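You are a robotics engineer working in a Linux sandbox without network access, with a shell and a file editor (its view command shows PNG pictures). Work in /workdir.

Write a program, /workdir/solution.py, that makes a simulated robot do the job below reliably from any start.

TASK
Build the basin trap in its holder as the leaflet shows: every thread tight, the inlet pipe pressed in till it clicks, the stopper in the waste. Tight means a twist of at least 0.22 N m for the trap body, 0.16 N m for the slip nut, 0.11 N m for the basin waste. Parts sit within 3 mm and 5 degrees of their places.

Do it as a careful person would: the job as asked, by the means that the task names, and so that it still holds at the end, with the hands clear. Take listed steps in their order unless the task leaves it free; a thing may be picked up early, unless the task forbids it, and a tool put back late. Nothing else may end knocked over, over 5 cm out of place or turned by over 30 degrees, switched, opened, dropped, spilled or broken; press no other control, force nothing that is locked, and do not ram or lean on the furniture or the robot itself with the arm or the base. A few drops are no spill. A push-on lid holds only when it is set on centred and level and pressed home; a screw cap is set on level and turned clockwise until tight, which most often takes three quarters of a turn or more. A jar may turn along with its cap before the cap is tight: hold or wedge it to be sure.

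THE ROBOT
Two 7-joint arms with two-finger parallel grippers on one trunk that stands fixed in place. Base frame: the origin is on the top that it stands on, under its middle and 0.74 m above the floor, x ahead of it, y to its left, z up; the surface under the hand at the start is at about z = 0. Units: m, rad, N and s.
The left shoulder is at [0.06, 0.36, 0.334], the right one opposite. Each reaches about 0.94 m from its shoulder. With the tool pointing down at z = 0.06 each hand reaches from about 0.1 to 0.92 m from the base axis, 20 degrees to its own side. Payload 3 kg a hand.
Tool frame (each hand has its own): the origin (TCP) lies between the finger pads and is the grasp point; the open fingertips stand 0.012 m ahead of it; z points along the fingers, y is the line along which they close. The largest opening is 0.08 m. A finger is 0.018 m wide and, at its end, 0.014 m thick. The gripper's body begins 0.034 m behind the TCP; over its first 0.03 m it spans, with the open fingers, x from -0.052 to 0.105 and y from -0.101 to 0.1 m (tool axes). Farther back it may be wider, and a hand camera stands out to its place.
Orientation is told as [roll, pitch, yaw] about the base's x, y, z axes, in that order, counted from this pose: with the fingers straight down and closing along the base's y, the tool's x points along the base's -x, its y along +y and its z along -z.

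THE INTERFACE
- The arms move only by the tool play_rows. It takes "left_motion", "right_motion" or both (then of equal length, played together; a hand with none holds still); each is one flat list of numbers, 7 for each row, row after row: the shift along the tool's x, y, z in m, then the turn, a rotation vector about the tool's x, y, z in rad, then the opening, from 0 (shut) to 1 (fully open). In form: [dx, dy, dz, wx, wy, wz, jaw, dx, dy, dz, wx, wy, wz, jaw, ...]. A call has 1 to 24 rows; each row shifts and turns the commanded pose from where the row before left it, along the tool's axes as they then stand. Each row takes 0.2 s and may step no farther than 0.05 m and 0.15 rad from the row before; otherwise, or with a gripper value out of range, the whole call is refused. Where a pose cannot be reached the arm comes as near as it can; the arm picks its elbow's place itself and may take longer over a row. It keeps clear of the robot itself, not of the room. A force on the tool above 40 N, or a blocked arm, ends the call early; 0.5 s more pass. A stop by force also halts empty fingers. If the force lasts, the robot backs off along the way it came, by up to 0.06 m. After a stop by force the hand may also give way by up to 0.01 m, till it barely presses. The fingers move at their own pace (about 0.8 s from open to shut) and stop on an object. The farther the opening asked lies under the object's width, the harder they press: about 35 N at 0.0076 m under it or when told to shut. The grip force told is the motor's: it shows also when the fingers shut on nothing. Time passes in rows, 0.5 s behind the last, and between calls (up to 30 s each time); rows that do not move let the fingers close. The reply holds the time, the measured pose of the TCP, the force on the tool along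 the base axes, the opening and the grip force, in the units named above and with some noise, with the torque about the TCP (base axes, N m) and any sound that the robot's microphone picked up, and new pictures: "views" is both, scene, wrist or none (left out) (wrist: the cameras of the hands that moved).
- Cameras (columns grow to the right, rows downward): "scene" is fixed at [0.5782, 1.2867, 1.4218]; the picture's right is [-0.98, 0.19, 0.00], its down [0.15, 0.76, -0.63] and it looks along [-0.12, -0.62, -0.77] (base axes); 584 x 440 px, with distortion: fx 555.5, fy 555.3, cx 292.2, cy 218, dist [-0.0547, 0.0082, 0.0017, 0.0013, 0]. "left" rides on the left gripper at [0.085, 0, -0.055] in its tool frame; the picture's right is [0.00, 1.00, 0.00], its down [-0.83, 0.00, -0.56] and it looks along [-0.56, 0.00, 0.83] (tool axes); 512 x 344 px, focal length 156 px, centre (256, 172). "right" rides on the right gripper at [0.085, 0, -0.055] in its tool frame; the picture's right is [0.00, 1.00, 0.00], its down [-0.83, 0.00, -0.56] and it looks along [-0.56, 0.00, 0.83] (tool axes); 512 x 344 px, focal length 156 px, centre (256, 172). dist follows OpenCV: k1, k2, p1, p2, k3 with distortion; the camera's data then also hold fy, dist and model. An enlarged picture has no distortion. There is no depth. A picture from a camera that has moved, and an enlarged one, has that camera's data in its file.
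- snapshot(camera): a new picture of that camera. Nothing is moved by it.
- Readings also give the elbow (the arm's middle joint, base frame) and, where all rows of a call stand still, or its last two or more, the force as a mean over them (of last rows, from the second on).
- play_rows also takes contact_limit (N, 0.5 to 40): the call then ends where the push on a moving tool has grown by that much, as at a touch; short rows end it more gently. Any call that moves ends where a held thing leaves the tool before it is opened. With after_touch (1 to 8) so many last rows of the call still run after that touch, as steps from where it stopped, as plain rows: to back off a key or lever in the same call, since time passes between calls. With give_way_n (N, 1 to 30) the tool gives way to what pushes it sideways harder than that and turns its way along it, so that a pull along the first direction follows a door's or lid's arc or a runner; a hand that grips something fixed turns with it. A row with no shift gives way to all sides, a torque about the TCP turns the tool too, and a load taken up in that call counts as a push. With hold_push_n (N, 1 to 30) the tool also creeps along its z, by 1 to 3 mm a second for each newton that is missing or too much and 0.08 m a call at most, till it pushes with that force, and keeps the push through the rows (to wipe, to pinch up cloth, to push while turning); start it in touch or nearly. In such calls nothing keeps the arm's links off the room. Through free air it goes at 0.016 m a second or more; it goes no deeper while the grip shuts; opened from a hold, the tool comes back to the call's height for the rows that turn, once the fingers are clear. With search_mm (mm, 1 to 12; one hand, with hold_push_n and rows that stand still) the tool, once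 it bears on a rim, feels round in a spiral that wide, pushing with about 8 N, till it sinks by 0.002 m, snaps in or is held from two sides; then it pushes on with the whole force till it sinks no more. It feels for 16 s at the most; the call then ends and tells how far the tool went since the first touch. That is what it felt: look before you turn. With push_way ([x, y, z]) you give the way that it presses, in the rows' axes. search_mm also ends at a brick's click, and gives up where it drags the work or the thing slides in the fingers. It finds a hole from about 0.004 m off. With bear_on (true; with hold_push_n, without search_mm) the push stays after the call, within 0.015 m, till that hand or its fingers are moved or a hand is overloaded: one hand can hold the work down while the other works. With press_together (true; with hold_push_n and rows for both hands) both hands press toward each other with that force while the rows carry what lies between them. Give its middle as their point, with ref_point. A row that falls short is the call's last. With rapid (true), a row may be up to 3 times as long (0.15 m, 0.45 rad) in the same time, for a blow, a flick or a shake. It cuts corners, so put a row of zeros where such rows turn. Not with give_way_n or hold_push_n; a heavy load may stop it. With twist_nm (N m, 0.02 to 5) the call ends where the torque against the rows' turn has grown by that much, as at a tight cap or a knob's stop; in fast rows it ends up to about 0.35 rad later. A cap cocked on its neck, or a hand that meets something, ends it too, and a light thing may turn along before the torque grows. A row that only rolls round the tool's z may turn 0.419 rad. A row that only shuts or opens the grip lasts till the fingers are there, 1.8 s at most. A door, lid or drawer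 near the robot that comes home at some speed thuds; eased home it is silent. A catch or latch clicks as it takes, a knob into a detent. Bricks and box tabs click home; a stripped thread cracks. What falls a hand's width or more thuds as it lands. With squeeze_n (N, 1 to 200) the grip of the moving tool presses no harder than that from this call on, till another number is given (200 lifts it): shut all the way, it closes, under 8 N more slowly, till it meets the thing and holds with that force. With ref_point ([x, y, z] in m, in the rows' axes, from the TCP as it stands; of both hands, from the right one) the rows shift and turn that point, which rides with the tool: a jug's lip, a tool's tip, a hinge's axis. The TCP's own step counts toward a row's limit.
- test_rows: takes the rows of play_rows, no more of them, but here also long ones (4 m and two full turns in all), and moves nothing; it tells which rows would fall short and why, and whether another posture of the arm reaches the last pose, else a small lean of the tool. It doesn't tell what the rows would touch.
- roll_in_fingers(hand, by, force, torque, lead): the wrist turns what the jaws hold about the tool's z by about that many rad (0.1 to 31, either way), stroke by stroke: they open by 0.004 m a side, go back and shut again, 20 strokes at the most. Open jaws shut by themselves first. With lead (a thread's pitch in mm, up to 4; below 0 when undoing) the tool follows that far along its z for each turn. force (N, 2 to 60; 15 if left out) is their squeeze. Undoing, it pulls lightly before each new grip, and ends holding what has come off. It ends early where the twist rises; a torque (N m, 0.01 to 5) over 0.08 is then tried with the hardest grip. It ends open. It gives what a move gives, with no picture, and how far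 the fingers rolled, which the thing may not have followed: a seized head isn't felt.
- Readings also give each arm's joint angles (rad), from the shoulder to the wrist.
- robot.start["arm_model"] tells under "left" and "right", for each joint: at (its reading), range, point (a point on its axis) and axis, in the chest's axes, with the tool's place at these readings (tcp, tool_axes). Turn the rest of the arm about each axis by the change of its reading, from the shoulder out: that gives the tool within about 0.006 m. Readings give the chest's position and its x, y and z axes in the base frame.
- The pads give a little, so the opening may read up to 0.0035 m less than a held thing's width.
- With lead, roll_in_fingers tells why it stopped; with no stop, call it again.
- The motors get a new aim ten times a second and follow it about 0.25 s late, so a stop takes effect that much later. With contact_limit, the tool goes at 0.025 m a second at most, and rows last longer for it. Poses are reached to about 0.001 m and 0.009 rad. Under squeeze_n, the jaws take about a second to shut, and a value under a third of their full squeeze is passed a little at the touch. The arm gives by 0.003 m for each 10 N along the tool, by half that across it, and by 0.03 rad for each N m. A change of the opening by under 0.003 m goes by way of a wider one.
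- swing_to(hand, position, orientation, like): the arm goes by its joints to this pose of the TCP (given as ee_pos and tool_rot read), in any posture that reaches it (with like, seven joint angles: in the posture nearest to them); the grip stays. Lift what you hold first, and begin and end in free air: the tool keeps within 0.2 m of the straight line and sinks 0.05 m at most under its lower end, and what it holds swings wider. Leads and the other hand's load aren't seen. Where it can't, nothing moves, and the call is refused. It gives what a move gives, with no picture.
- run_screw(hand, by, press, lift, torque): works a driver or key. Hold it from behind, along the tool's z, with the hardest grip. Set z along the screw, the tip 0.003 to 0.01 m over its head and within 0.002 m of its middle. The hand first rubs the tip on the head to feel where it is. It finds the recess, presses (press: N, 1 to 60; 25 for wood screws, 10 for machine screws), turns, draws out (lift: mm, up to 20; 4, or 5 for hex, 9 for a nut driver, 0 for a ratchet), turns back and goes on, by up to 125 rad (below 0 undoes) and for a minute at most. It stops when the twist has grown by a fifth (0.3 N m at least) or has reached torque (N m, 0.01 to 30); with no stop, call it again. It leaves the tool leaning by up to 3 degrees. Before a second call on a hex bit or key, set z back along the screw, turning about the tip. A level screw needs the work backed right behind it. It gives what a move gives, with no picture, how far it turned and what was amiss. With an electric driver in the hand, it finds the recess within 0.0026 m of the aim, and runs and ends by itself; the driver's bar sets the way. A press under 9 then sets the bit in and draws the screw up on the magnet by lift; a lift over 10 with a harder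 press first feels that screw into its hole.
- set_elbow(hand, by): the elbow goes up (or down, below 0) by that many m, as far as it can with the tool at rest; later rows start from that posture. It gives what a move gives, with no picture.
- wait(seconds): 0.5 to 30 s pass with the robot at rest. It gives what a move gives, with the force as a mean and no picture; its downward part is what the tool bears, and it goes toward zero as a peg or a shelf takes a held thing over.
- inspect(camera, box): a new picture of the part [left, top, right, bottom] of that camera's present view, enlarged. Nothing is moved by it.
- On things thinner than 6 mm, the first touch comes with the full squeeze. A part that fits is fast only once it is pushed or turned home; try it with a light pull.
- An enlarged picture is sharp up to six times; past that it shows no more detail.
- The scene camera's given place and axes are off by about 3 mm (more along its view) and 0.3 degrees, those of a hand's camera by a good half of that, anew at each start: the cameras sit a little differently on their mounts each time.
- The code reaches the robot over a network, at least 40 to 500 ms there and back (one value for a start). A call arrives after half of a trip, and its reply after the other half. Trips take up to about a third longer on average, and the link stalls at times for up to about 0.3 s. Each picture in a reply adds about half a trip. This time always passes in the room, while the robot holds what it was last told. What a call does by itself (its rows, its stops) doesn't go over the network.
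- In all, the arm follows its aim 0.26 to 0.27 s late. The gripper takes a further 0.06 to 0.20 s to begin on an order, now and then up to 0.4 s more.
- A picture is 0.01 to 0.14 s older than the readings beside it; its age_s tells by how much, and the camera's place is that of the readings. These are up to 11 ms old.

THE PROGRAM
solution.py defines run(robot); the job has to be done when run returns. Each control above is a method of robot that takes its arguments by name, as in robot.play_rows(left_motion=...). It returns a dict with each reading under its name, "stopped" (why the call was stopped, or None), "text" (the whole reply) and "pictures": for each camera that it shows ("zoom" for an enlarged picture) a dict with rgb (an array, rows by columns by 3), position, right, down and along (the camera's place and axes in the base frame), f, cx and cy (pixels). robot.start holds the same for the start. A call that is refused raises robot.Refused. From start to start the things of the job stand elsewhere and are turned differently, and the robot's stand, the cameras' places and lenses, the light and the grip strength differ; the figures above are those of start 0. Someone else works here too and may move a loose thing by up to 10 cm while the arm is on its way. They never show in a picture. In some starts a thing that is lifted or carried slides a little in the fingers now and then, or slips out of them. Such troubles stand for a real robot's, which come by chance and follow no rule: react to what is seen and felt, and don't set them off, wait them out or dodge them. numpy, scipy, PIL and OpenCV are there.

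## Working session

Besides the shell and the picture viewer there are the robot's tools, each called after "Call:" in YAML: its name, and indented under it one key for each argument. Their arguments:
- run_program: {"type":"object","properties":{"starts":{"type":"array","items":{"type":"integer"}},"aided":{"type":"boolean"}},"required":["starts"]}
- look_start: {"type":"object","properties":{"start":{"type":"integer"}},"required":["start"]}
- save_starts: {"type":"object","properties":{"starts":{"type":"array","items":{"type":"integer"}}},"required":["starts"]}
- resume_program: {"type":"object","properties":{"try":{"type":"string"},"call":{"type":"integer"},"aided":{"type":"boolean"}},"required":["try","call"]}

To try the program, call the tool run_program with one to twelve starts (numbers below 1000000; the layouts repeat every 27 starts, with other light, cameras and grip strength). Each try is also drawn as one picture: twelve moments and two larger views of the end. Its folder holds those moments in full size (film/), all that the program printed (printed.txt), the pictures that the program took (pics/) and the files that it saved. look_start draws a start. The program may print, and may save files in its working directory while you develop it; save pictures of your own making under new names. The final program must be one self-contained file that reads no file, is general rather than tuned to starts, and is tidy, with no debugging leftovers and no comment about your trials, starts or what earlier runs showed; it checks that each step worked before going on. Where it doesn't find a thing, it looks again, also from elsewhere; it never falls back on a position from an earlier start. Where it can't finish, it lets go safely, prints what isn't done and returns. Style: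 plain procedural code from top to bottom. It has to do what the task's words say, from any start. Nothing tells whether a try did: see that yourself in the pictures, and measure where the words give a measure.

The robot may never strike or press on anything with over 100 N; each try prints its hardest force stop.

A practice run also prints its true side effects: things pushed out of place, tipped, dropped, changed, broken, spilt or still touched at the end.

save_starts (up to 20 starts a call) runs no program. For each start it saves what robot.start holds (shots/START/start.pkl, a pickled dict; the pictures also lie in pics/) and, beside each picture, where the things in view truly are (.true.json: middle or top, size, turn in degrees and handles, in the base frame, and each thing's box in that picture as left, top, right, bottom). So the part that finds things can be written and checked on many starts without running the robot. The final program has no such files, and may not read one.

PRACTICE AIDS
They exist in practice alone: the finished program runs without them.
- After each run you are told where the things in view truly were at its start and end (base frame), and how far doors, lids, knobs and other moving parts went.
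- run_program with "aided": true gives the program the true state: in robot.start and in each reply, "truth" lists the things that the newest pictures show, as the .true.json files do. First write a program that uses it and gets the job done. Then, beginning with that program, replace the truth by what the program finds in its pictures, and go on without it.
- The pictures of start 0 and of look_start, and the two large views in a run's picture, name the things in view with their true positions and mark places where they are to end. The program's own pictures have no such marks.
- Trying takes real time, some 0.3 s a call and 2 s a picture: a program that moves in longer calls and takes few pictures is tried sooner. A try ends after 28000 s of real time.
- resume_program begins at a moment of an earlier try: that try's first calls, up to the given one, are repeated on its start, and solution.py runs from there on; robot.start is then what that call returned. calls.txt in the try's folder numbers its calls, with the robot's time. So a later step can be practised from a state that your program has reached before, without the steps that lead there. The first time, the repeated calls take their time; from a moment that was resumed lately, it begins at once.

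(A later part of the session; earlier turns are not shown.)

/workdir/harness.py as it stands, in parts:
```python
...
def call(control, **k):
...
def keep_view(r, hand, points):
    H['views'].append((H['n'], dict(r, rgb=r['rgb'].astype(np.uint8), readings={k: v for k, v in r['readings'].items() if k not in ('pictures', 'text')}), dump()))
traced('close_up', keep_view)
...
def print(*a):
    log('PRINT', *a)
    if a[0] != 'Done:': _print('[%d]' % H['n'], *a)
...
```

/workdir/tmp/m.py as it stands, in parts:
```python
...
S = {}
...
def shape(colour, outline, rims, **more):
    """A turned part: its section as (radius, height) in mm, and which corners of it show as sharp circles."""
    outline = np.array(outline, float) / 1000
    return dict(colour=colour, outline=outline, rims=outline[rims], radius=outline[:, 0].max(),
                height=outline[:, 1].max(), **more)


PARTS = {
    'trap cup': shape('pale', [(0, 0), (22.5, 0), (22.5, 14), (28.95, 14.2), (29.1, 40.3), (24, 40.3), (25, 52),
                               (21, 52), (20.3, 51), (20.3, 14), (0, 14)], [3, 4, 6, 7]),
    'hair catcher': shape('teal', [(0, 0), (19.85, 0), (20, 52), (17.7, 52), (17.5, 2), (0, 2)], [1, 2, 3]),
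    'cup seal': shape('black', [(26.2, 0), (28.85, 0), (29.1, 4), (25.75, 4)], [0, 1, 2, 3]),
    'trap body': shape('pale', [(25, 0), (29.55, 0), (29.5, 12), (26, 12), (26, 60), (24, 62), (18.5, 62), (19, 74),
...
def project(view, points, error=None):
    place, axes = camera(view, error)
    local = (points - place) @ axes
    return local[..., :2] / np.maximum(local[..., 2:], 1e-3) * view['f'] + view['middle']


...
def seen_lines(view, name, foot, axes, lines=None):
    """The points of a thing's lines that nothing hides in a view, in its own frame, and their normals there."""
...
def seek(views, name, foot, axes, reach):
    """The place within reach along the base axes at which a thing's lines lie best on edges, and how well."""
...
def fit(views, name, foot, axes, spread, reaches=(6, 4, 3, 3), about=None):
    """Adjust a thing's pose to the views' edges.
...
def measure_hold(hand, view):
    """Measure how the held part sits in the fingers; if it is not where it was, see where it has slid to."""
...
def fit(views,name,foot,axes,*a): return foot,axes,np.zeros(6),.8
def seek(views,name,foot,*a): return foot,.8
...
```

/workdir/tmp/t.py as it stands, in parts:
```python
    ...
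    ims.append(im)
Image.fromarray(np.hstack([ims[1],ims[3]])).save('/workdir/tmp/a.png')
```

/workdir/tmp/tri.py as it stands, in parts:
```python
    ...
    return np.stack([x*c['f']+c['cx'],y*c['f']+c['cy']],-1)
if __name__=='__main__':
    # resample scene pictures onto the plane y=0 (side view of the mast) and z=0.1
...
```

View /workdir/runs/033_start1/film.png

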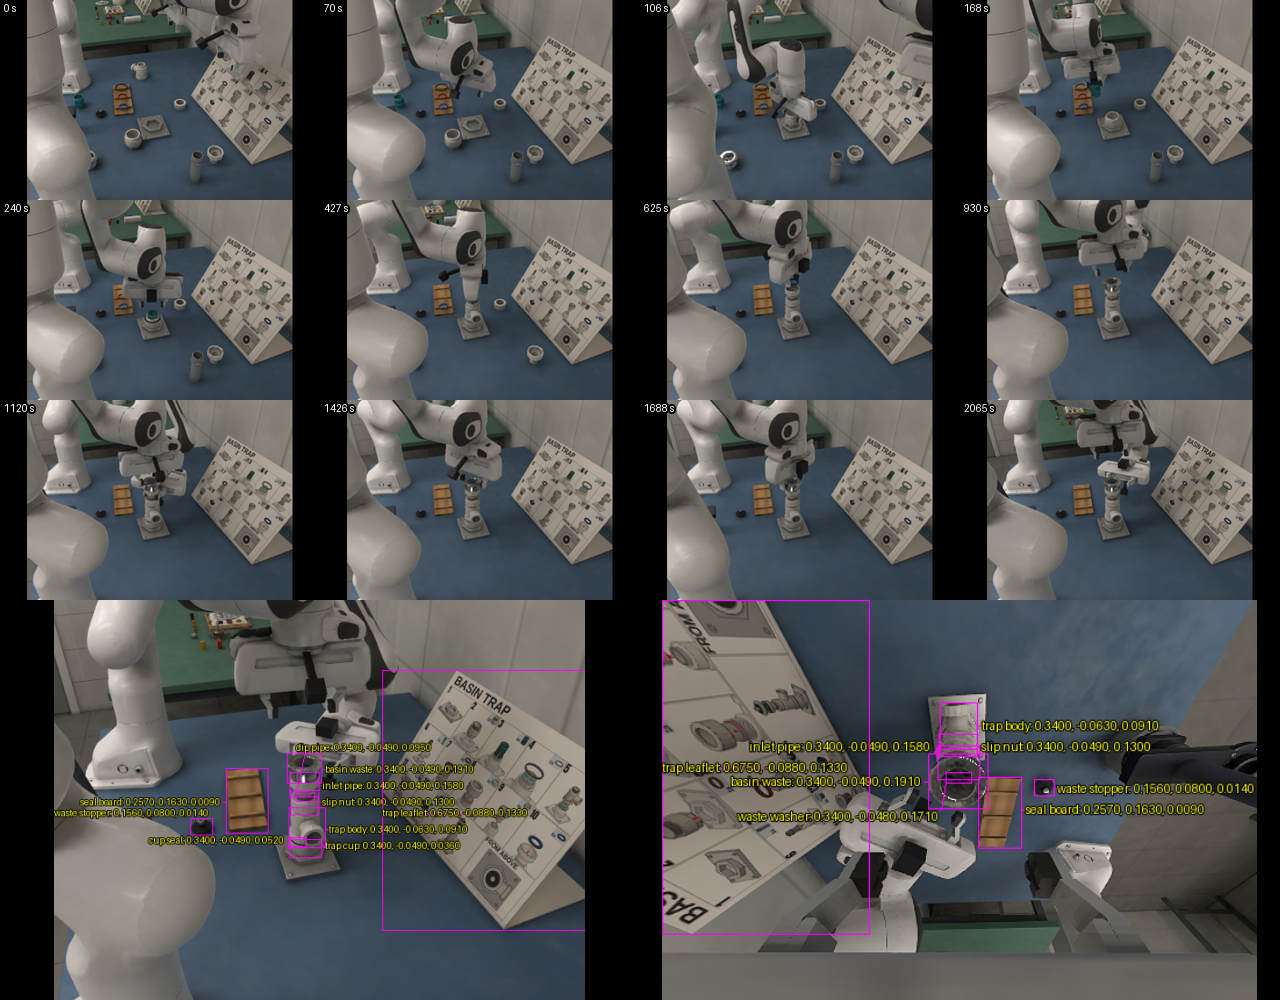

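```bash
cd /workdir && ls -l --time-style=full-iso runs/033_start1/state* solution.py | awk '{print $7,$9}' | sort | cut -c1-8,19-; sed -n 475,540p runs/033_start1/log.txt | cut -c1-330; grep -n "STOP" runs/033_start1/log.txt | sed -n 1,5p | cut -c120-
```

```text
22:03:16 solution.py
22:05:55 runs/033_start1/state_42_build_in_trap_cup.pkl
22:06:22 runs/033_start1/state_56_put_on_trap_cup.pkl
22:06:39 runs/033_start1/state_65_secure_trap_cup.pkl
22:06:44 runs/033_start1/state_68_build_in_hair_catcher.pkl
22:07:26 runs/033_start1/state_95_put_on_hair_catcher.pkl
22:07:55 runs/033_start1/state_107_secure_hair_catcher.pkl
22:07:59 runs/033_start1/state_110_build_in_cup_seal.pkl
22:08:22 runs/033_start1/state_123_put_on_cup_seal.pkl
22:08:43 runs/033_start1/state_133_secure_cup_seal.pkl
22:09:06 runs/033_start1/state_146_build_in_trap_body.pkl
22:09:29 runs/033_start1/state_160_put_on_trap_body.pkl
22:09:56 runs/033_start1/state_170_secure_trap_body.pkl
22:12:05 runs/033_start1/state_177_build_in_dip_pipe.pkl
22:12:25 runs/033_start1/state_187_put_on_dip_pipe.pkl
22:12:53 runs/033_start1/state_195_secure_dip_pipe.pkl
22:12:58 runs/033_start1/state_198_build_in_neck_seal.pkl
22:13:23 runs/033_start1/state_209_put_on_neck_seal.pkl
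22:14:01 runs/033_start1/state_229_secure_neck_seal.pkl
22:14:27 runs/033_start1/state_241_build_in_slip_nut.pkl
22:14:43 runs/033_start1/state_252_put_on_slip_nut.pkl
22:15:07 runs/033_start1/state_260_secure_slip_nut.pkl
22:17:37 runs/033_start1/state_267_build_in_inlet_pipe.pkl
22:17:55 runs/033_start1/state_277_put_on_inlet_pipe.pkl
22:18:35 runs/033_start1/state_291_secure_inlet_pipe.pkl
22:18:40 runs/033_start1/state_294_build_in_waste_washer.pkl
22:18:57 runs/033_start1/state_304_put_on_waste_washer.pkl
22:19:18 runs/033_start1/state_313_secure_waste_washer.pkl
22:19:21 runs/033_start1/state_315_build_in_basin_waste.pkl
22:20:05 runs/033_start1/state_335_put_on_basin_waste.pkl
22:20:30 runs/033_start1/state_345_secure_basin_waste.pkl
22:22:26 runs/033_start1/state_351_tighten_waste_.pkl
22:34:49 runs/033_start1/state_456_secure_basin_waste.pkl
22:37:35 runs/033_start1/state_474_tighten_waste_.pkl
22:46:13 runs/033_start1/state_580_secure_basin_waste.pkl
22:48:40 runs/033_start1/state_598_tighten_waste_.pkl
22:56:56 runs/033_start1/state_702_secure_basin_waste.pkl
22:59:24 runs/033_start1/state_719_tighten_waste_.pkl
23:07:39 runs/033_start1/state_824_secure_basin_waste.pkl
23:10:04 runs/033_start1/state_841_tighten_waste_.pkl
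23:18:00 runs/033_start1/state_946_secure_basin_waste.pkl
23:20:15 runs/033_start1/state_963_tighten_waste_.pkl
== secure left basin waste
346 t=713.1 roll_in_fingers l {'by': 7.938, 'force': 25, 'torque': 0.16, 'lead': 2.4}  -> [ 0.3402 -0.0499  0.2168] op=0.0713 F=[-0.5, -0.4, 1.0]   rolled 7.941
   TEXT fingers rolled: 7.941 | strokes: 4
347 t=714.0 play_rows l  x1 d=[0.7 0.2 0. ] w=0.00 jaw=0.071 -> [ 0.3406 -0.0489  0.2169] op=0.0713 F=[0.4, -0.5, 0.2]   
348 t=744.7 roll_in_fingers l {'by': 7.938, 'force': 25, 'torque': 0.16, 'lead': 2.4}  -> [ 0.3393 -0.0501  0.2159] op=0.0712 F=[-0.1, 0.6, -0.8]   rolled 7.941
   TEXT fingers rolled: 7.941 | strokes: 4
349 t=745.6 play_rows l  x1 d=[ 1.  -1.1  0. ] w=-0.00 jaw=0.071 -> [ 0.3405 -0.0494  0.2147] op=0.0712 F=[-0.2, -0.3, 0.7]   
350 t=746.9 play_rows l  x2 d=[0. 0. 0.] w=0.00 jaw=0.080 -> [ 0.3403 -0.0491  0.2147] op=0.0801 F=[0.1, -0.2, -0.3]   
351 t=748.0 play_rows l  x2 d=[  0.   -0.2 -41.3] w=0.00 jaw=0.080 -> [ 0.3387 -0.0504  0.2562] op=0.0801 F=[0.4, 0.0, -0.7]   
== tighten_waste
352 t=752.9 swing_to l   -> [ 0.4006 -0.039   0.2784] op=0.0801 F=[-0.5, -0.8, -0.6]   
353 t=754.3 swing_to l   -> [ 0.4748 -0.0256  0.3176] op=0.0801 F=[0.1, -0.3, -0.4]   
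354 t=755.6 swing_to l   -> [ 0.4196 -0.003   0.218 ] op=0.0801 F=[-0.8, 0.2, -0.3]   
355 t=756.9 swing_to l   -> [0.3762 0.014  0.1596] op=0.0801 F=[-0.6, -0.3, -0.7]   
356 t=758.1 wait r {'seconds': 0.5}  -> [ 0.0974 -0.8763  0.3457] op=0.0518 F=[0.1, -0.1, 0.1]   
357 t=759.8 play_rows l  x2 d=[0. 0. 0.] w=0.00 jaw=0.060 -> [0.3763 0.014  0.1598] op=0.0601 F=[0.6, 0.1, 0.2]   
358 t=762.5 play_rows l {'contact_limit': 6} x2 d=[ 0.1  0.1 49.7] w=-0.00 jaw=0.060 -> [ 0.352  -0.0293  0.1567] op=0.0601 F=[0.1, 0.5, -0.4]   
359 t=763.6 play_rows l {'contact_limit': 6} x1 d=[ 0.2 -0.5 12.9] w=-0.00 jaw=0.060 -> [ 0.3453 -0.039   0.1565] op=0.0601 F=[0.4, 0.7, -0.4]   
360 t=764.7 play_rows l {'contact_limit': 6} x1 d=[0.9 0.5 8.2] w=0.01 jaw=0.060 -> [ 0.341  -0.0459  0.1553] op=0.0601 F=[-0.9, -0.5, -1.0]   
361 t=767.0 play_rows l {'squeeze_n': 25} x2 d=[0. 0. 0.] w=0.00 jaw=0.000 -> [ 0.3411 -0.046   0.1553] op=0.0312 F=[0.8, -0.3, -0.3]   
362 t=768.9 swing_to r   -> [ 0.3512 -0.7706  0.3349] op=0.0518 F=[-0.6, -0.1, 1.1]   
363 t=771.4 swing_to r   -> [ 0.5046 -0.5561  0.3238] op=0.0518 F=[-0.4, -0.1, 0.2]   
364 t=773.1 swing_to r   -> [ 0.5241 -0.2997  0.3116] op=0.0518 F=[-0.8, 0.0, 0.4]   
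365 t=775.6 swing_to r   -> [ 0.4129 -0.0804  0.2985] op=0.0518 F=[0.3, -0.3, 0.0]   
366 t=776.8 swing_to r   -> [ 0.3401 -0.0491  0.2559] op=0.0518 F=[0.7, -0.5, 0.5]   
367 t=778.0 wait r {'seconds': 0.5}  -> [ 0.3411 -0.0493  0.2561] op=0.0518 F=[0.4, -0.2, 0.0]   
368 t=779.5 play_rows r  x2 d=[0. 0. 0.] w=0.00 jaw=0.080 -> [ 0.3411 -0.0493  0.256 ] op=0.0799 F=[-0.3, 0.2, 0.7]   
369 t=-1.0 inspect r {'box': [184, 128, 323, 221]}  pic#51   
   fit basin waste q=0.61 foot [ 0.3402 -0.0493  0.1747] moved [ 0.   0.1 -0.3] tilt=0.006 err_mm=[ 1.2  0.7 -1.3] 
   on_trap basin waste 0.0014078961149402221
370 t=781.6 play_rows r {'contact_limit': 6} x1 d=[ 0.6  0.6 21.1] w=-0.00 jaw=0.080 -> [ 0.3375 -0.0491  0.2339] op=0.0799 F=[-0.1, 0.1, 0.2]   
371 t=782.8 play_rows r {'contact_limit': 6} x1 d=[-1.  -2.5 12. ] w=0.00 jaw=0.080 -> [ 0.3417 -0.0501  0.2214] op=0.0799 F=[0.9, 0.5, 0.9]   
372 t=783.8 play_rows r {'contact_limit': 6} x1 d=[0.3 1.5 6.5] w=-0.00 jaw=0.080 -> [ 0.3403 -0.0495  0.2157] op=0.0799 F=[-0.2, -0.4, -0.1]   
373 t=785.3 play_rows r  x4 d=[0. 0. 0.] w=-0.55 jaw=0.080 -> [ 0.3405 -0.0497  0.2156] op=0.0799 F=[-0.1, 0.1, 0.1]   
374 t=787.5 play_rows r {'squeeze_n': 25} x2 d=[0. 0. 0.] w=0.00 jaw=0.000 -> [ 0.3401 -0.0496  0.2155] op=0.0575 F=[-3.3, 0.8, 0.6]   
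375 t=792.6 play_rows r {'twist_nm': 0.16} x22 d=[0. 0. 0.] w=1.10 jaw=0.000 -> [ 0.3407 -0.0497  0.2152] op=0.0575 F=[-4.5, 0.5, 0.5]   
376 t=794.7 play_rows r  x2 d=[0. 0. 0.] w=0.00 jaw=0.069 -> [ 0.3399 -0.0496  0.215 ] op=0.0697 F=[-0.5, 0.3, -0.1]   
377 t=797.0 play_rows r  x8 d=[-0.3 -0.3 -0.7] w=-1.09 jaw=0.069 -> [ 0.3413 -0.0496  0.217 ] op=0.0697 F=[0.7, -0.1, 1.1]   
378 t=798.7 play_rows r {'squeeze_n': 25} x2 d=[0. 0. 0.] w=0.00 jaw=0.000 -> [ 0.3407 -0.0494  0.2167] op=0.0581 F=[-3.3, 0.4, 0.9]   
379 t=803.8 play_rows r {'twist_nm': 0.16} x22 d=[0. 0. 0.] w=1.10 jaw=0.000 -> [ 0.3407 -0.0499  0.2166] op=0.0581 F=[-3.7, 0.3, 0.9]   
380 t=805.6 play_rows r  x2 d=[0. 0. 0.] w=0.00 jaw=0.069 -> [ 0.3415 -0.0493  0.2183] op=0.0685 F=[0.1, -0.5, -0.3]   
381 t=807.9 play_rows r  x8 d=[0.8 0.8 2.6] w=-1.10 jaw=0.069 -> [ 0.341  -0.0494  0.2139] op=0.0685 F=[0.2, -0.2, 0.1]   
382 t=809.6 play_rows r {'squeeze_n': 25} x2 d=[0. 0. 0.] w=0.00 jaw=0.000 -> [ 0.3405 -0.0497  0.2139] op=0.0580 F=[-3.3, 0.0, 0.0]   
383 t=814.7 play_rows r {'twist_nm': 0.16} x22 d=[0. 0. 0.] w=1.10 jaw=0.000 -> [ 0.34   -0.0501  0.2138] op=0.0580 F=[-3.5, 1.3, -2.2]   
384 t=816.8 play_rows r  x2 d=[0. 0. 0.] w=0.00 jaw=0.069 -> [ 0.3396 -0.0497  0.2134] op=0.0686 F=[0.8, 0.4, 0.3]   
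385 t=819.1 play_rows r  x8 d=[-0.5 -0.5 -2.3] w=-1.09 jaw=0.069 -> [ 0.3416 -0.0492  0.2177] op=0.0686 F=[0.3, -0.4, 0.0]   
386 t=820.9 play_rows r {'squeeze_n': 25} x2 d=[0. 0. 0.] w=0.00 jaw=0.000 -> [ 0.3409 -0.0492  0.2176] op=0.0576 F=[-4.0, 0.6, 0.3]   
387 t=826.0 play_rows r {'twist_nm': 0.16} x22 d=[0. 0. 0.] w=1.10 jaw=0.000 -> [ 0.3413 -0.0493  0.2172] op=0.0576 F=[-3.4, -0.7, 0.0]   
388 t=827.3 play_rows r  x2 d=[0. 0. 0.] w=0.00 jaw=0.069 -> [ 0.3423 -0.0486  0.2182] op=0.0696 F=[-0.3, 0.4, -0.7]   
389 t=829.5 play_rows r  x8 d=[1.8 1.1 2.5] w=-1.10 jaw=0.069 -> [ 0.3389 -0.0501  0.2146] op=0.0696 F=[-0.3, -0.2, 0.4]   
390 t=831.2 play_rows r {'squeeze_n': 25} x2 d=[0. 0. 0.] w=0.00 jaw=0.000 -> [ 0.339  -0.0502  0.2147] op=0.0571 F=[-0.2, 0.2, -0.1]   
391 t=836.4 play_rows r {'twist_nm': 0.16} x22 d=[0. 0. 0.] w=1.10 jaw=0.000 -> [ 0.3389 -0.0506  0.2145] op=0.0571 F=[-1.5, 1.7, 0.1]   
392 t=837.7 play_rows r  x2 d=[0. 0. 0.] w=0.00 jaw=0.069 -> [ 0.3389 -0.0505  0.2154] op=0.0692 F=[-1.0, -0.8, 0.1]   
393 t=840.0 play_rows r  x8 d=[-1.5 -0.6 -0.3] w=-1.10 jaw=0.069 -> [ 0.34   -0.0492  0.2148] op=0.0692 F=[-0.8, -0.2, -0.4]   
394 t=841.7 play_rows r {'squeeze_n': 25} x2 d=[0. 0. 0.] w=0.00 jaw=0.000 -> [ 0.3392 -0.0489  0.2152] op=0.0569 F=[-1.0, 0.8, 0.7]   
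395 t=846.8 play_rows r {'twist_nm': 0.16} x22 d=[0. 0. 0.] w=1.10 jaw=0.000 -> [ 0.3403 -0.0487  0.2148] op=0.0568 F=[-1.9, -1.0, 0.0]   
396 t=848.0 play_rows r  x2 d=[0. 0. 0.] w=0.00 jaw=0.069 -> [ 0.341  -0.049   0.2151] op=0.0689 F=[0.1, -0.1, -0.3]   
397 t=850.4 play_rows r  x8 d=[ 0.8  0.3 -0.6] w=-1.10 jaw=0.069 -> [ 0.3394 -0.0502  0.2157] op=0.0689 F=[-0.1, 0.1, -0.3]   
398 t=852.1 play_rows r {'squeeze_n': 25} x2 d=[0. 0. 0.] w=0.00 jaw=0.000 -> [ 0.3392 -0.0501  0.2156] op=0.0559 F=[-1.0, -0.2, 0.7]   
399 t=855.7 play_rows r {'twist_nm': 0.16} x22 d=[0. 0. 0.] w=1.10 jaw=0.000 -> [ 0.3392 -0.0495  0.2151] op=0.0560 F=[-1.0, -0.1, 0.0] STOP stopped in row 15 (right hand): the torque grew by the amount asked; the commanded pose is now the measured one  
400 t=857.0 play_rows r  x2 d=[0. 0. 0.] w=0.00 jaw=0.069 -> [ 0.3392 -0.0495  0.2151] op=0.0687 F=[-0.8, 0.1, -0.2]   
401 t=858.7 play_rows r  x5 d=[-0.4 -1.  -0.6] w=-0.68 jaw=0.069 -> [ 0.341  -0.0498  0.2163] op=0.0687 F=[-0.4, -0.3, 0.5]   
402 t=860.4 play_rows r {'squeeze_n': 25} x2 d=[0. 0. 0.] w=0.00 jaw=0.000 -> [ 0.3407 -0.0498  0.2161] op=0.0573 F=[-2.6, 1.0, 0.5]   
403 t=861.4 play_rows r {'twist_nm': 0.16} x22 d=[0. 0. 0.] w=1.10 jaw=0.000 -> [ 0.3402 -0.0497  0.2161] op=0.0573 F=[0.0, -0.6, 0.5] STOP stopped in row 2 (right hand): the torque grew by the amount asked; the commanded pose is now the measured one  
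404 t=862.9 play_rows r  x2 d=[0. 0. 0.] w=0.00 jaw=0.069 -> [ 0.3402 -0.0497  0.2161] op=0.0693 F=[0.1, 0.0, -0.2]   
405 t=863.8 play_rows r  x1 d=[-0.2 -0.1  0.4] w=-0.01 jaw=0.069 -> [ 0.3402 -0.0498  0.2161] op=0.0693 F=[0.3, 0.1, 0.3]   
=0.0390 F=[-0.4, -0.4, 0.0] STOP stopped in row 4 (right hand): the force on the tool changed by as much as was asked; the commanded pose now lies on the row's line, as far along as the tool got  
 op=0.0590 F=[-0.3, -0.2, 0.0] STOP the twist at the wrist rose to the torque asked for  rolled 5.358
 op=0.0740 F=[0.0, -0.2, 0.2] STOP the twist at the wrist rose to the torque asked for  rolled 6.074
 F=[-1.0, -0.1, 0.0] STOP stopped in row 15 (right hand): the torque grew by the amount asked; the commanded pose is now the measured one  
 F=[0.0, -0.6, 0.5] STOP stopped in row 2 (right hand): the torque grew by the amount asked; the commanded pose is now the measured one  
```

```bash
cd /workdir && grep -c HEARD runs/033_start1/log.txt; sed -n '372,402p;296,330p' runs/033_start1/log.txt | cut -c1-200; cat > vw.py <<'E'
# usage: vw.py run out call[,call..] ; draws the close-ups with the model lines as known after the fit
import sys,pickle,glob
exec(''.join(open(f).read() for f in sorted(glob.glob('/workdir/src/*.py'))))
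np.set_printoptions(suppress=True,precision=4,linewidth=200)
def load(run):
    D=pickle.load(open(glob.glob(f'/workdir/runs/{run}*/views.pkl')[0],'rb')); return D
def select(D,n):
    for k,v,st in D['views']:
        if k==n:
            S.clear(); S.update(pickle.loads(pickle.dumps(st))); S['arm']=D['arm']; S['lens']=D['lens']; S['now']=v['readings']
            return dict(v,rgb=v['rgb'].astype(np.float32))
def draw(v,items,scale=1.25):
    im=cv2.resize(np.clip(v['rgb']*1.2,0,255).astype(np.uint8),None,fx=scale,fy=scale,interpolation=cv2.INTER_CUBIC)
    for (name,foot,axes),col in zip(items,[(255,255,0),(255,0,255),(0,255,255),(0,255,0)]):
        local,_=seen_lines(v,name,foot,axes)
        for p in (project(v,foot+local@axes.T)+.5)*scale-.5: cv2.circle(im,tuple(np.int32(np.round(p))),0,col,1)
    return im
def sheet(ims,out,cols=2):
    h=max(i.shape[0] for i in ims); w=max(i.shape[1] for i in ims); ims=[np.pad(i,((0,h-i.shape[0]),(0,w-i.shape[1]),(0,0))) for i in ims]
    while len(ims)%cols: ims.append(0*ims[0])
    cv2.imwrite(out,np.vstack([np.hstack(ims[i:i+cols]) for i in range(0,len(ims),cols)])[...,::-1])
if __name__=='__main__':
    D=load(sys.argv[1])
    if len(sys.argv)==2: print([k for k,_,_ in D['views']]); sys.exit()
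    ims=[]
    for n in map(int,sys.argv[2].split(',')):
        v=select(D,n); im=draw(v,[],float(sys.argv[4]) if len(sys.argv)>4 else 1.0); cv2.putText(im,str(n),(4,16),0,.5,(255,255,0),1); ims.append(im)
    sheet(ims,'/workdir/tmp/a.png',int(sys.argv[3]) if len(sys.argv)>3 else 3)
E
python3 vw.py 033
```

```text
1
213 t=412.2 wait r {'seconds': 0.5}  -> [ 0.3402 -0.0515  0.1892] op=0.0172 F=[0.6, 0.1, -0.4]   
214 t=-1.0 inspect r {'box': [186, 161, 323, 253]}  pic#37   
   fit neck seal q=0.67 foot [ 0.3401 -0.0517  0.1798] moved [-0.2 -1.1  0.4] tilt=0.002 err_mm=[ 0.1 -0.7  0.8] 
   fit dip pipe q=0.95 foot [ 0.3411 -0.0495  0.0396] moved [0.1 0.2 0. ] tilt=0.003 err_mm=[ 1.1 -0.5 -0.4] 
215 t=413.9 play_rows r {'contact_limit': 6} x1 d=[-0.   2.4  6.4] w=0.00 jaw=0.000 -> [ 0.3412 -0.0481  0.1826] op=0.0172 F=[-0.1, 0.3, 0.9]   
216 t=415.1 play_rows r {'contact_limit': 6} x1 d=[-0.  -1.2 12.8] w=0.00 jaw=0.000 -> [ 0.3395 -0.0478  0.171 ] op=0.0172 F=[0.2, 0.0, -0.2]   
217 t=416.2 play_rows r {'contact_limit': 6} x1 d=[-1.6 -1.   8.2] w=0.00 jaw=0.000 -> [ 0.3415 -0.0511  0.1625] op=0.0172 F=[-0.8, 0.4, -0.1]   
218 t=417.2 play_rows r  x2 d=[ 0.7  1.  -0.2] w=0.00 jaw=0.000 -> [ 0.3405 -0.0501  0.1632] op=0.0172 F=[0.3, 0.5, 0.7]   
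219 t=418.3 play_rows r  x2 d=[-0.1  0.6  0.2] w=0.00 jaw=0.000 -> [ 0.3413 -0.0495  0.1629] op=0.0172 F=[-0.8, 0.9, -0.3]   
220 t=419.4 play_rows r  x2 d=[0.3 0.1 0.1] w=0.00 jaw=0.000 -> [ 0.342  -0.0492  0.1625] op=0.0172 F=[-0.1, -0.1, 0.1]   
221 t=420.5 play_rows r  x2 d=[ 0.7 -0.2 -0.2] w=0.00 jaw=0.000 -> [ 0.3411 -0.0485  0.1622] op=0.0172 F=[-0.4, 0.2, 0.5]   
222 t=421.6 play_rows r  x2 d=[ 0.  -0.5 -0.4] w=0.00 jaw=0.000 -> [ 0.3412 -0.0496  0.1628] op=0.0172 F=[0.6, 0.3, -0.1]   
223 t=422.7 play_rows r  x2 d=[ 0.3  0.2 -0. ] w=0.00 jaw=0.000 -> [ 0.3411 -0.0496  0.1628] op=0.0172 F=[0.0, -0.7, -0.1]   
224 t=423.8 play_rows r  x2 d=[ 0.2  0.2 -0. ] w=0.00 jaw=0.000 -> [ 0.3408 -0.0497  0.1638] op=0.0172 F=[0.2, 0.3, 0.7]   
225 t=424.9 play_rows r  x2 d=[0.1 0.3 0.6] w=0.00 jaw=0.000 -> [ 0.3411 -0.0488  0.1623] op=0.0172 F=[-0.8, -0.6, -0.5]   
226 t=426.0 play_rows r  x2 d=[ 0.1 -0.3 -0.3] w=0.00 jaw=0.000 -> [ 0.341  -0.0497  0.1633] op=0.0172 F=[0.1, -0.2, -0.1]   
227 t=427.0 play_rows r  x2 d=[0.2 0.3 0.3] w=0.00 jaw=0.000 -> [ 0.3399 -0.0493  0.1625] op=0.0172 F=[0.9, 0.0, 0.7]   
228 t=428.5 play_rows r  x2 d=[0. 0. 0.] w=0.00 jaw=0.043 -> [ 0.3399 -0.0493  0.1624] op=0.0435 F=[-0.6, 0.7, -0.5]   
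229 t=429.8 play_rows r  x2 d=[0. 0. 0.] w=0.00 jaw=0.050 -> [ 0.3399 -0.0493  0.1624] op=0.0503 F=[-0.3, -0.3, 0.7]   
== secure right neck seal
230 t=430.7 play_rows r  x1 d=[ -0.1   0.1 -27.2] w=0.00 jaw=0.050 -> [ 0.342  -0.0496  0.1883] op=0.0503 F=[-0.1, 0.0, 0.6]   
231 t=-1.0 inspect r {'box': [202, 152, 303, 220]}  pic#38   
   ring [0.7071 0.7071 0.    ]
232 t=438.6 play_rows r {'squeeze_n': 10} x2 d=[0. 0. 0.] w=0.00 jaw=0.000 -> [ 0.3419 -0.0496  0.1879] op=0.0001 F=[-0.5, 1.6, -0.1]   
233 t=440.8 play_rows r  x8 d=[-10.    7.9  13.3] w=-1.05 jaw=0.000 -> [ 0.3493 -0.0392  0.174 ] op=0.0001 F=[0.0, -0.1, 1.0]   
234 t=441.7 play_rows r {'contact_limit': 6} x1 d=[-0.7 -1.1  3.4] w=0.00 jaw=0.000 -> [ 0.3501 -0.0395  0.1711] op=0.0001 F=[-0.9, 0.0, 0.5]   
235 t=443.6 play_rows r {'hold_push_n': 2} x6 d=[0. 0. 0.] w=0.00 jaw=0.000 -> [ 0.3505 -0.0394  0.1667] op=0.0001 F=[-0.3, 0.3, 0.9]   
236 t=446.3 play_rows r {'hold_push_n': 2} x10 d=[-7. -0.  0.] w=0.00 jaw=0.000 -> [ 0.3556 -0.0346  0.1623] op=0.0001 F=[0.2, -0.8, 2.8]   
237 t=447.2 play_rows r  x1 d=[ -0.    0.  -12.3] w=0.00 jaw=0.000 -> [ 0.3551 -0.035   0.1733] op=0.0001 F=[-0.1, -0.6, 0.0]   
238 t=448.9 play_rows r  x2 d=[0. 0. 0.] w=0.00 jaw=0.060 -> [ 0.3551 -0.0349  0.1732] op=0.0600 F=[0.5, 0.9, -0.4]   
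239 t=449.8 play_rows r  x1 d=[ 20.4  -0.  -16.4] w=0.00 jaw=0.060 -> [ 0.3403 -0.0481  0.1892] op=0.0600 F=[-0.4, 0.1, 0.3]   
240 t=450.6 play_rows r  x1 d=[-0.   0.  -0.4] w=0.00 jaw=0.060 -> [ 0.3405 -0.048   0.1902] op=0.0600 F=[-0.2, -0.1, -0.1]   
241 t=-1.0 inspect r {'box': [202, 151, 301, 218]}  pic#39   
   ring None
PRINT Done: neck seal
269 t=570.0 swing_to r   -> [ 0.4942 -0.2585  0.0978] op=0.0740 F=[0.4, -0.1, -0.6]   
270 t=571.2 wait r {'seconds': 0.5}  -> [ 0.4943 -0.2584  0.0978] op=0.0740 F=[-0.6, -0.3, -0.7]   
271 t=572.3 play_rows r  x2 d=[0. 0. 0.] w=0.00 jaw=0.074 -> [ 0.4943 -0.2584  0.0978] op=0.0740 F=[-0.7, -0.1, -0.1]   
272 t=-1.0 inspect r {'box': [189, 126, 318, 213]}  pic#43   
   fit inlet pipe q=0.85 foot [ 0.4936 -0.2596  0.    ] moved [0.  0.1 0. ] tilt=0.000 err_mm=[ 0.6 -0.6  0. ] 
273 t=574.7 play_rows r {'contact_limit': 6} x2 d=[-0.4 -1.4 33.8] w=-0.00 jaw=0.074 -> [ 0.4945 -0.2613  0.0651] op=0.0740 F=[-0.2, -0.3, -0.5]   
274 t=576.0 play_rows r {'contact_limit': 6} x1 d=[ 1.8  0.5 14.1] w=-0.00 jaw=0.074 -> [ 0.494  -0.2589  0.0522] op=0.0740 F=[0.0, -0.1, 0.9]   
275 t=577.0 play_rows r {'contact_limit': 6} x1 d=[-0.2 -0.8  8.2] w=0.00 jaw=0.074 -> [ 0.4928 -0.2609  0.0433] op=0.0740 F=[-0.4, -0.5, -0.2]   
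276 t=579.1 play_rows r {'squeeze_n': 30} x2 d=[0. 0. 0.] w=0.00 jaw=0.000 -> [ 0.4927 -0.2609  0.043 ] op=0.0481 F=[0.3, 0.6, 0.0]   
277 t=580.4 play_rows r  x3 d=[  0.7   1.8 -64.8] w=0.00 jaw=0.000 -> [ 0.4937 -0.2593  0.1088] op=0.0481 F=[1.3, -0.4, 0.1]   
== put_on right inlet pipe
278 t=582.7 swing_to r   -> [ 0.3754 -0.021   0.2808] op=0.0481 F=[-0.6, 0.3, -0.4]   
279 t=583.9 swing_to r   -> [ 0.3413 -0.0517  0.2141] op=0.0479 F=[0.5, 1.0, -0.4]   
280 t=585.0 wait r {'seconds': 0.5}  -> [ 0.3414 -0.0522  0.2148] op=0.0477 F=[0.2, -0.5, 0.2]   
281 t=-1.0 inspect r {'box': [162, 144, 348, 269]}  pic#44   
   fit inlet pipe q=0.22 foot [ 0.3413 -0.0512  0.1714] moved [ 0.2 -0.4 -0.4] tilt=0.004 err_mm=[1.3 0.8 5.4] 
   fit inlet pipe q=0.86 foot [ 0.3397 -0.0527  0.167 ] moved [-0.6 -0.2  0.1] tilt=0.014 err_mm=[-0.3 -0.7  1. ] 
   fit inlet pipe q=0.57 foot [ 0.3394 -0.0527  0.167 ] moved [ 0.5 -0.3  0.1] tilt=0.055 err_mm=[-0.6 -0.7  1. ] 
   fit inlet pipe q=0.86 foot [ 0.3392 -0.0527  0.1673] moved [-2.5 -0.3  0.4] tilt=0.013 err_mm=[-0.8 -0.7  1.3] 
   fit dip pipe q=0.76 foot [ 0.3411 -0.0503  0.0396] moved [-0.1  0.   0. ] tilt=0.003 err_mm=[ 1.1 -0.3 -0.4] 
282 t=588.8 play_rows r {'contact_limit': 6} x1 d=[-1.1  2.3  8.4] w=-0.00 jaw=0.000 -> [ 0.3417 -0.0493  0.2069] op=0.0477 F=[0.5, 0.2, -0.1]   
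283 t=589.8 play_rows r {'contact_limit': 6} x1 d=[-0.8 -0.6  7.5] w=0.01 jaw=0.000 -> [ 0.3434 -0.0489  0.1988] op=0.0477 F=[1.2, 0.6, -0.4]   
284 t=590.9 play_rows r  x2 d=[ 0.6 -0.6 -0.4] w=0.00 jaw=0.000 -> [ 0.3433 -0.0502  0.1988] op=0.0477 F=[-0.2, -0.5, -0.1]   
285 t=591.9 play_rows r  x2 d=[ 0.5  0.2 -0.4] w=0.00 jaw=0.000 -> [ 0.3419 -0.0504  0.2002] op=0.0477 F=[1.0, 1.0, -0.1]   
286 t=593.0 play_rows r  x2 d=[-0.3  0.3  0.5] w=0.00 jaw=0.000 -> [ 0.3409 -0.05    0.2001] op=0.0477 F=[-0.1, 0.4, -0.1]   
287 t=594.1 play_rows r  x2 d=[-0.9  0.1  0.4] w=0.00 jaw=0.000 -> [ 0.3419 -0.0505  0.199 ] op=0.0477 F=[1.2, 0.3, 0.4]   
288 t=595.2 play_rows r  x2 d=[-0.3  0.4 -0.3] w=0.00 jaw=0.000 -> [ 0.3432 -0.0499  0.1988] op=0.0477 F=[-0.7, -0.8, -0.3]   
289 t=596.3 play_rows r  x2 d=[ 0.4  0.  -0.4] w=0.00 jaw=0.000 -> [ 0.3431 -0.0499  0.1991] op=0.0477 F=[-0.2, 0.7, -0.2]   
290 t=597.6 play_rows r {'contact_limit': 5} x3 d=[ 0.   0.  13.7] w=0.00 jaw=0.000 -> [ 0.3426 -0.0496  0.1848] op=0.0477 F=[0.4, -0.1, 0.3]   
291 t=599.5 play_rows r {'hold_push_n': 4} x6 d=[0. 0. 0.] w=0.00 jaw=0.000 -> [ 0.3433 -0.0495  0.1827] op=0.0477 F=[-0.3, -0.3, 2.5]  HEARD snap 
== secure right inlet pipe
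[20, 23, 27, 34, 37, 42, 51, 57, 60, 68, 79, 90, 103, 110, 118, 127, 135, 146, 155, 161, 166, 177, 182, 191, 198, 204, 214, 231, 241, 247, 256, 267, 272, 281, 294, 299, 308, 315, 330, 339, 369, 465, 492, 589, 615, 710, 736, 832, 858, 954, 980]
```

```bash
cd /workdir && cat > tmp/t1.py <<'E'
exec(open('/workdir/vw.py').read().split("if __name__")[0])
D=load('033'); ims=[]
for n in (127,166):
    for name in ('trap cup','hair catcher'):
        v=select(D,n); hand=v['hand']; measure_hold(hand,v); t=S['things'][name]
        foot = seek([v], name, t['foot'], t['axes'], (0.003, 0.003, 0))[0]
        foot, axes, _, q = fit([v], name, foot, t['axes'], [0.002, 0.002, 0.0005, 0.01, 0.01, 0, 0.007])
        print(n,name,foot,foot+axes[:,2]*PARTS[name]['height'],q)
        ims.append(draw(v,[(name,foot,axes)]))
for n in (135,231):
    ims.append(draw(select(D,n),[]))
sheet(ims,'/workdir/tmp/a.png')
E
python3 tmp/t1.py
```

```text
127 trap cup [ 0.3409 -0.0499  0.01  ] [ 0.3407 -0.05    0.062 ] 0.73793656
127 hair catcher [ 0.341  -0.0509  0.0238] [ 0.3408 -0.0507  0.0758] 0.93796426
166 trap cup [ 0.3431 -0.0493  0.0101] [ 0.343  -0.0492  0.0621] 0.6226415
166 hair catcher [ 0.3407 -0.0496  0.0239] [ 0.3408 -0.0495  0.0759] 0.325
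```

View /workdir/tmp/a.png

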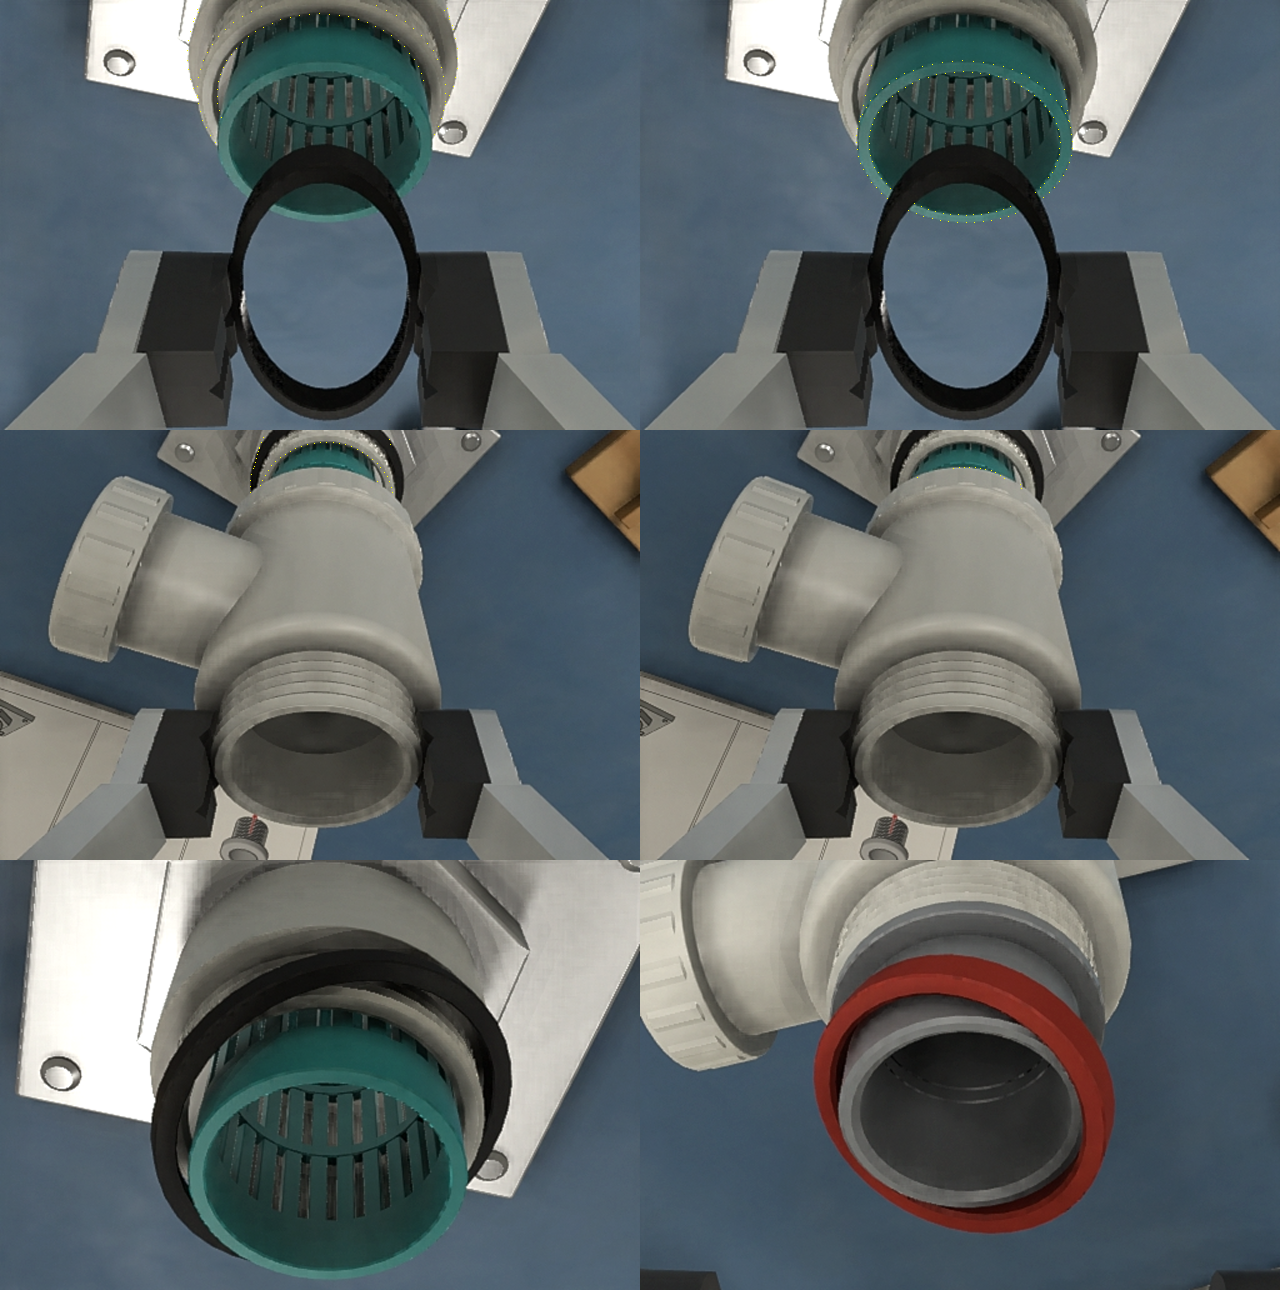

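```bash
cd /workdir && cat > tmp/t1.py <<'E'
exec(open('/workdir/vw.py').read().split("if __name__")[0])
D=load('033'); ims=[]
for n in (103,127,166,191,214,256,281,308,339):
    v=select(D,n); hand=v['hand']; measure_hold(hand,v); name=max(S['built'],key=lambda k:S['things'][k]['foot'][2]+PARTS[k]['height']); t=S['things'][name]
    foot = seek([v], name, t['foot'], t['axes'], (0.003, 0.003, 0))[0]
    foot, axes, _, q = fit([v], name, foot, t['axes'], [0.002, 0.002, 0.0005, 0.01, 0.01, 0, 0.007])
    print(n,S['held'],name,foot+axes[:,2]*PARTS[name]['height'],q,len(seen_lines(v,name,foot,axes)[0]))
    ims.append(draw(v,[(name,foot,axes),(S['held'],S['things'][S['held']]['foot'],S['things'][S['held']]['axes'])],1))
sheet(ims,'/workdir/tmp/a.png',3)
E
python3 tmp/t1.py
```

```text
103 hair catcher trap cup [ 0.3398 -0.0507  0.062 ] 0.70970595 139
127 cup seal hair catcher [ 0.3408 -0.0507  0.0758] 0.93796426 143
166 trap body hair catcher [ 0.3408 -0.0495  0.0759] 0.325 14
191 dip pipe trap body [ 0.3411 -0.0503  0.128 ] 0.65254235 118
214 neck seal dip pipe [ 0.3407 -0.0494  0.1496] 0.9451754 177
256 slip nut dip pipe [ 0.3409 -0.0489  0.1497] 0.65575224 103
281 inlet pipe dip pipe [ 0.3408 -0.0504  0.1496] 0.7629589 102
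308 waste washer inlet pipe [ 0.3412 -0.05    0.1825] 0.8571714 207
339 basin waste inlet pipe [ 0.3405 -0.0492  0.1825] 0.792223 169
```

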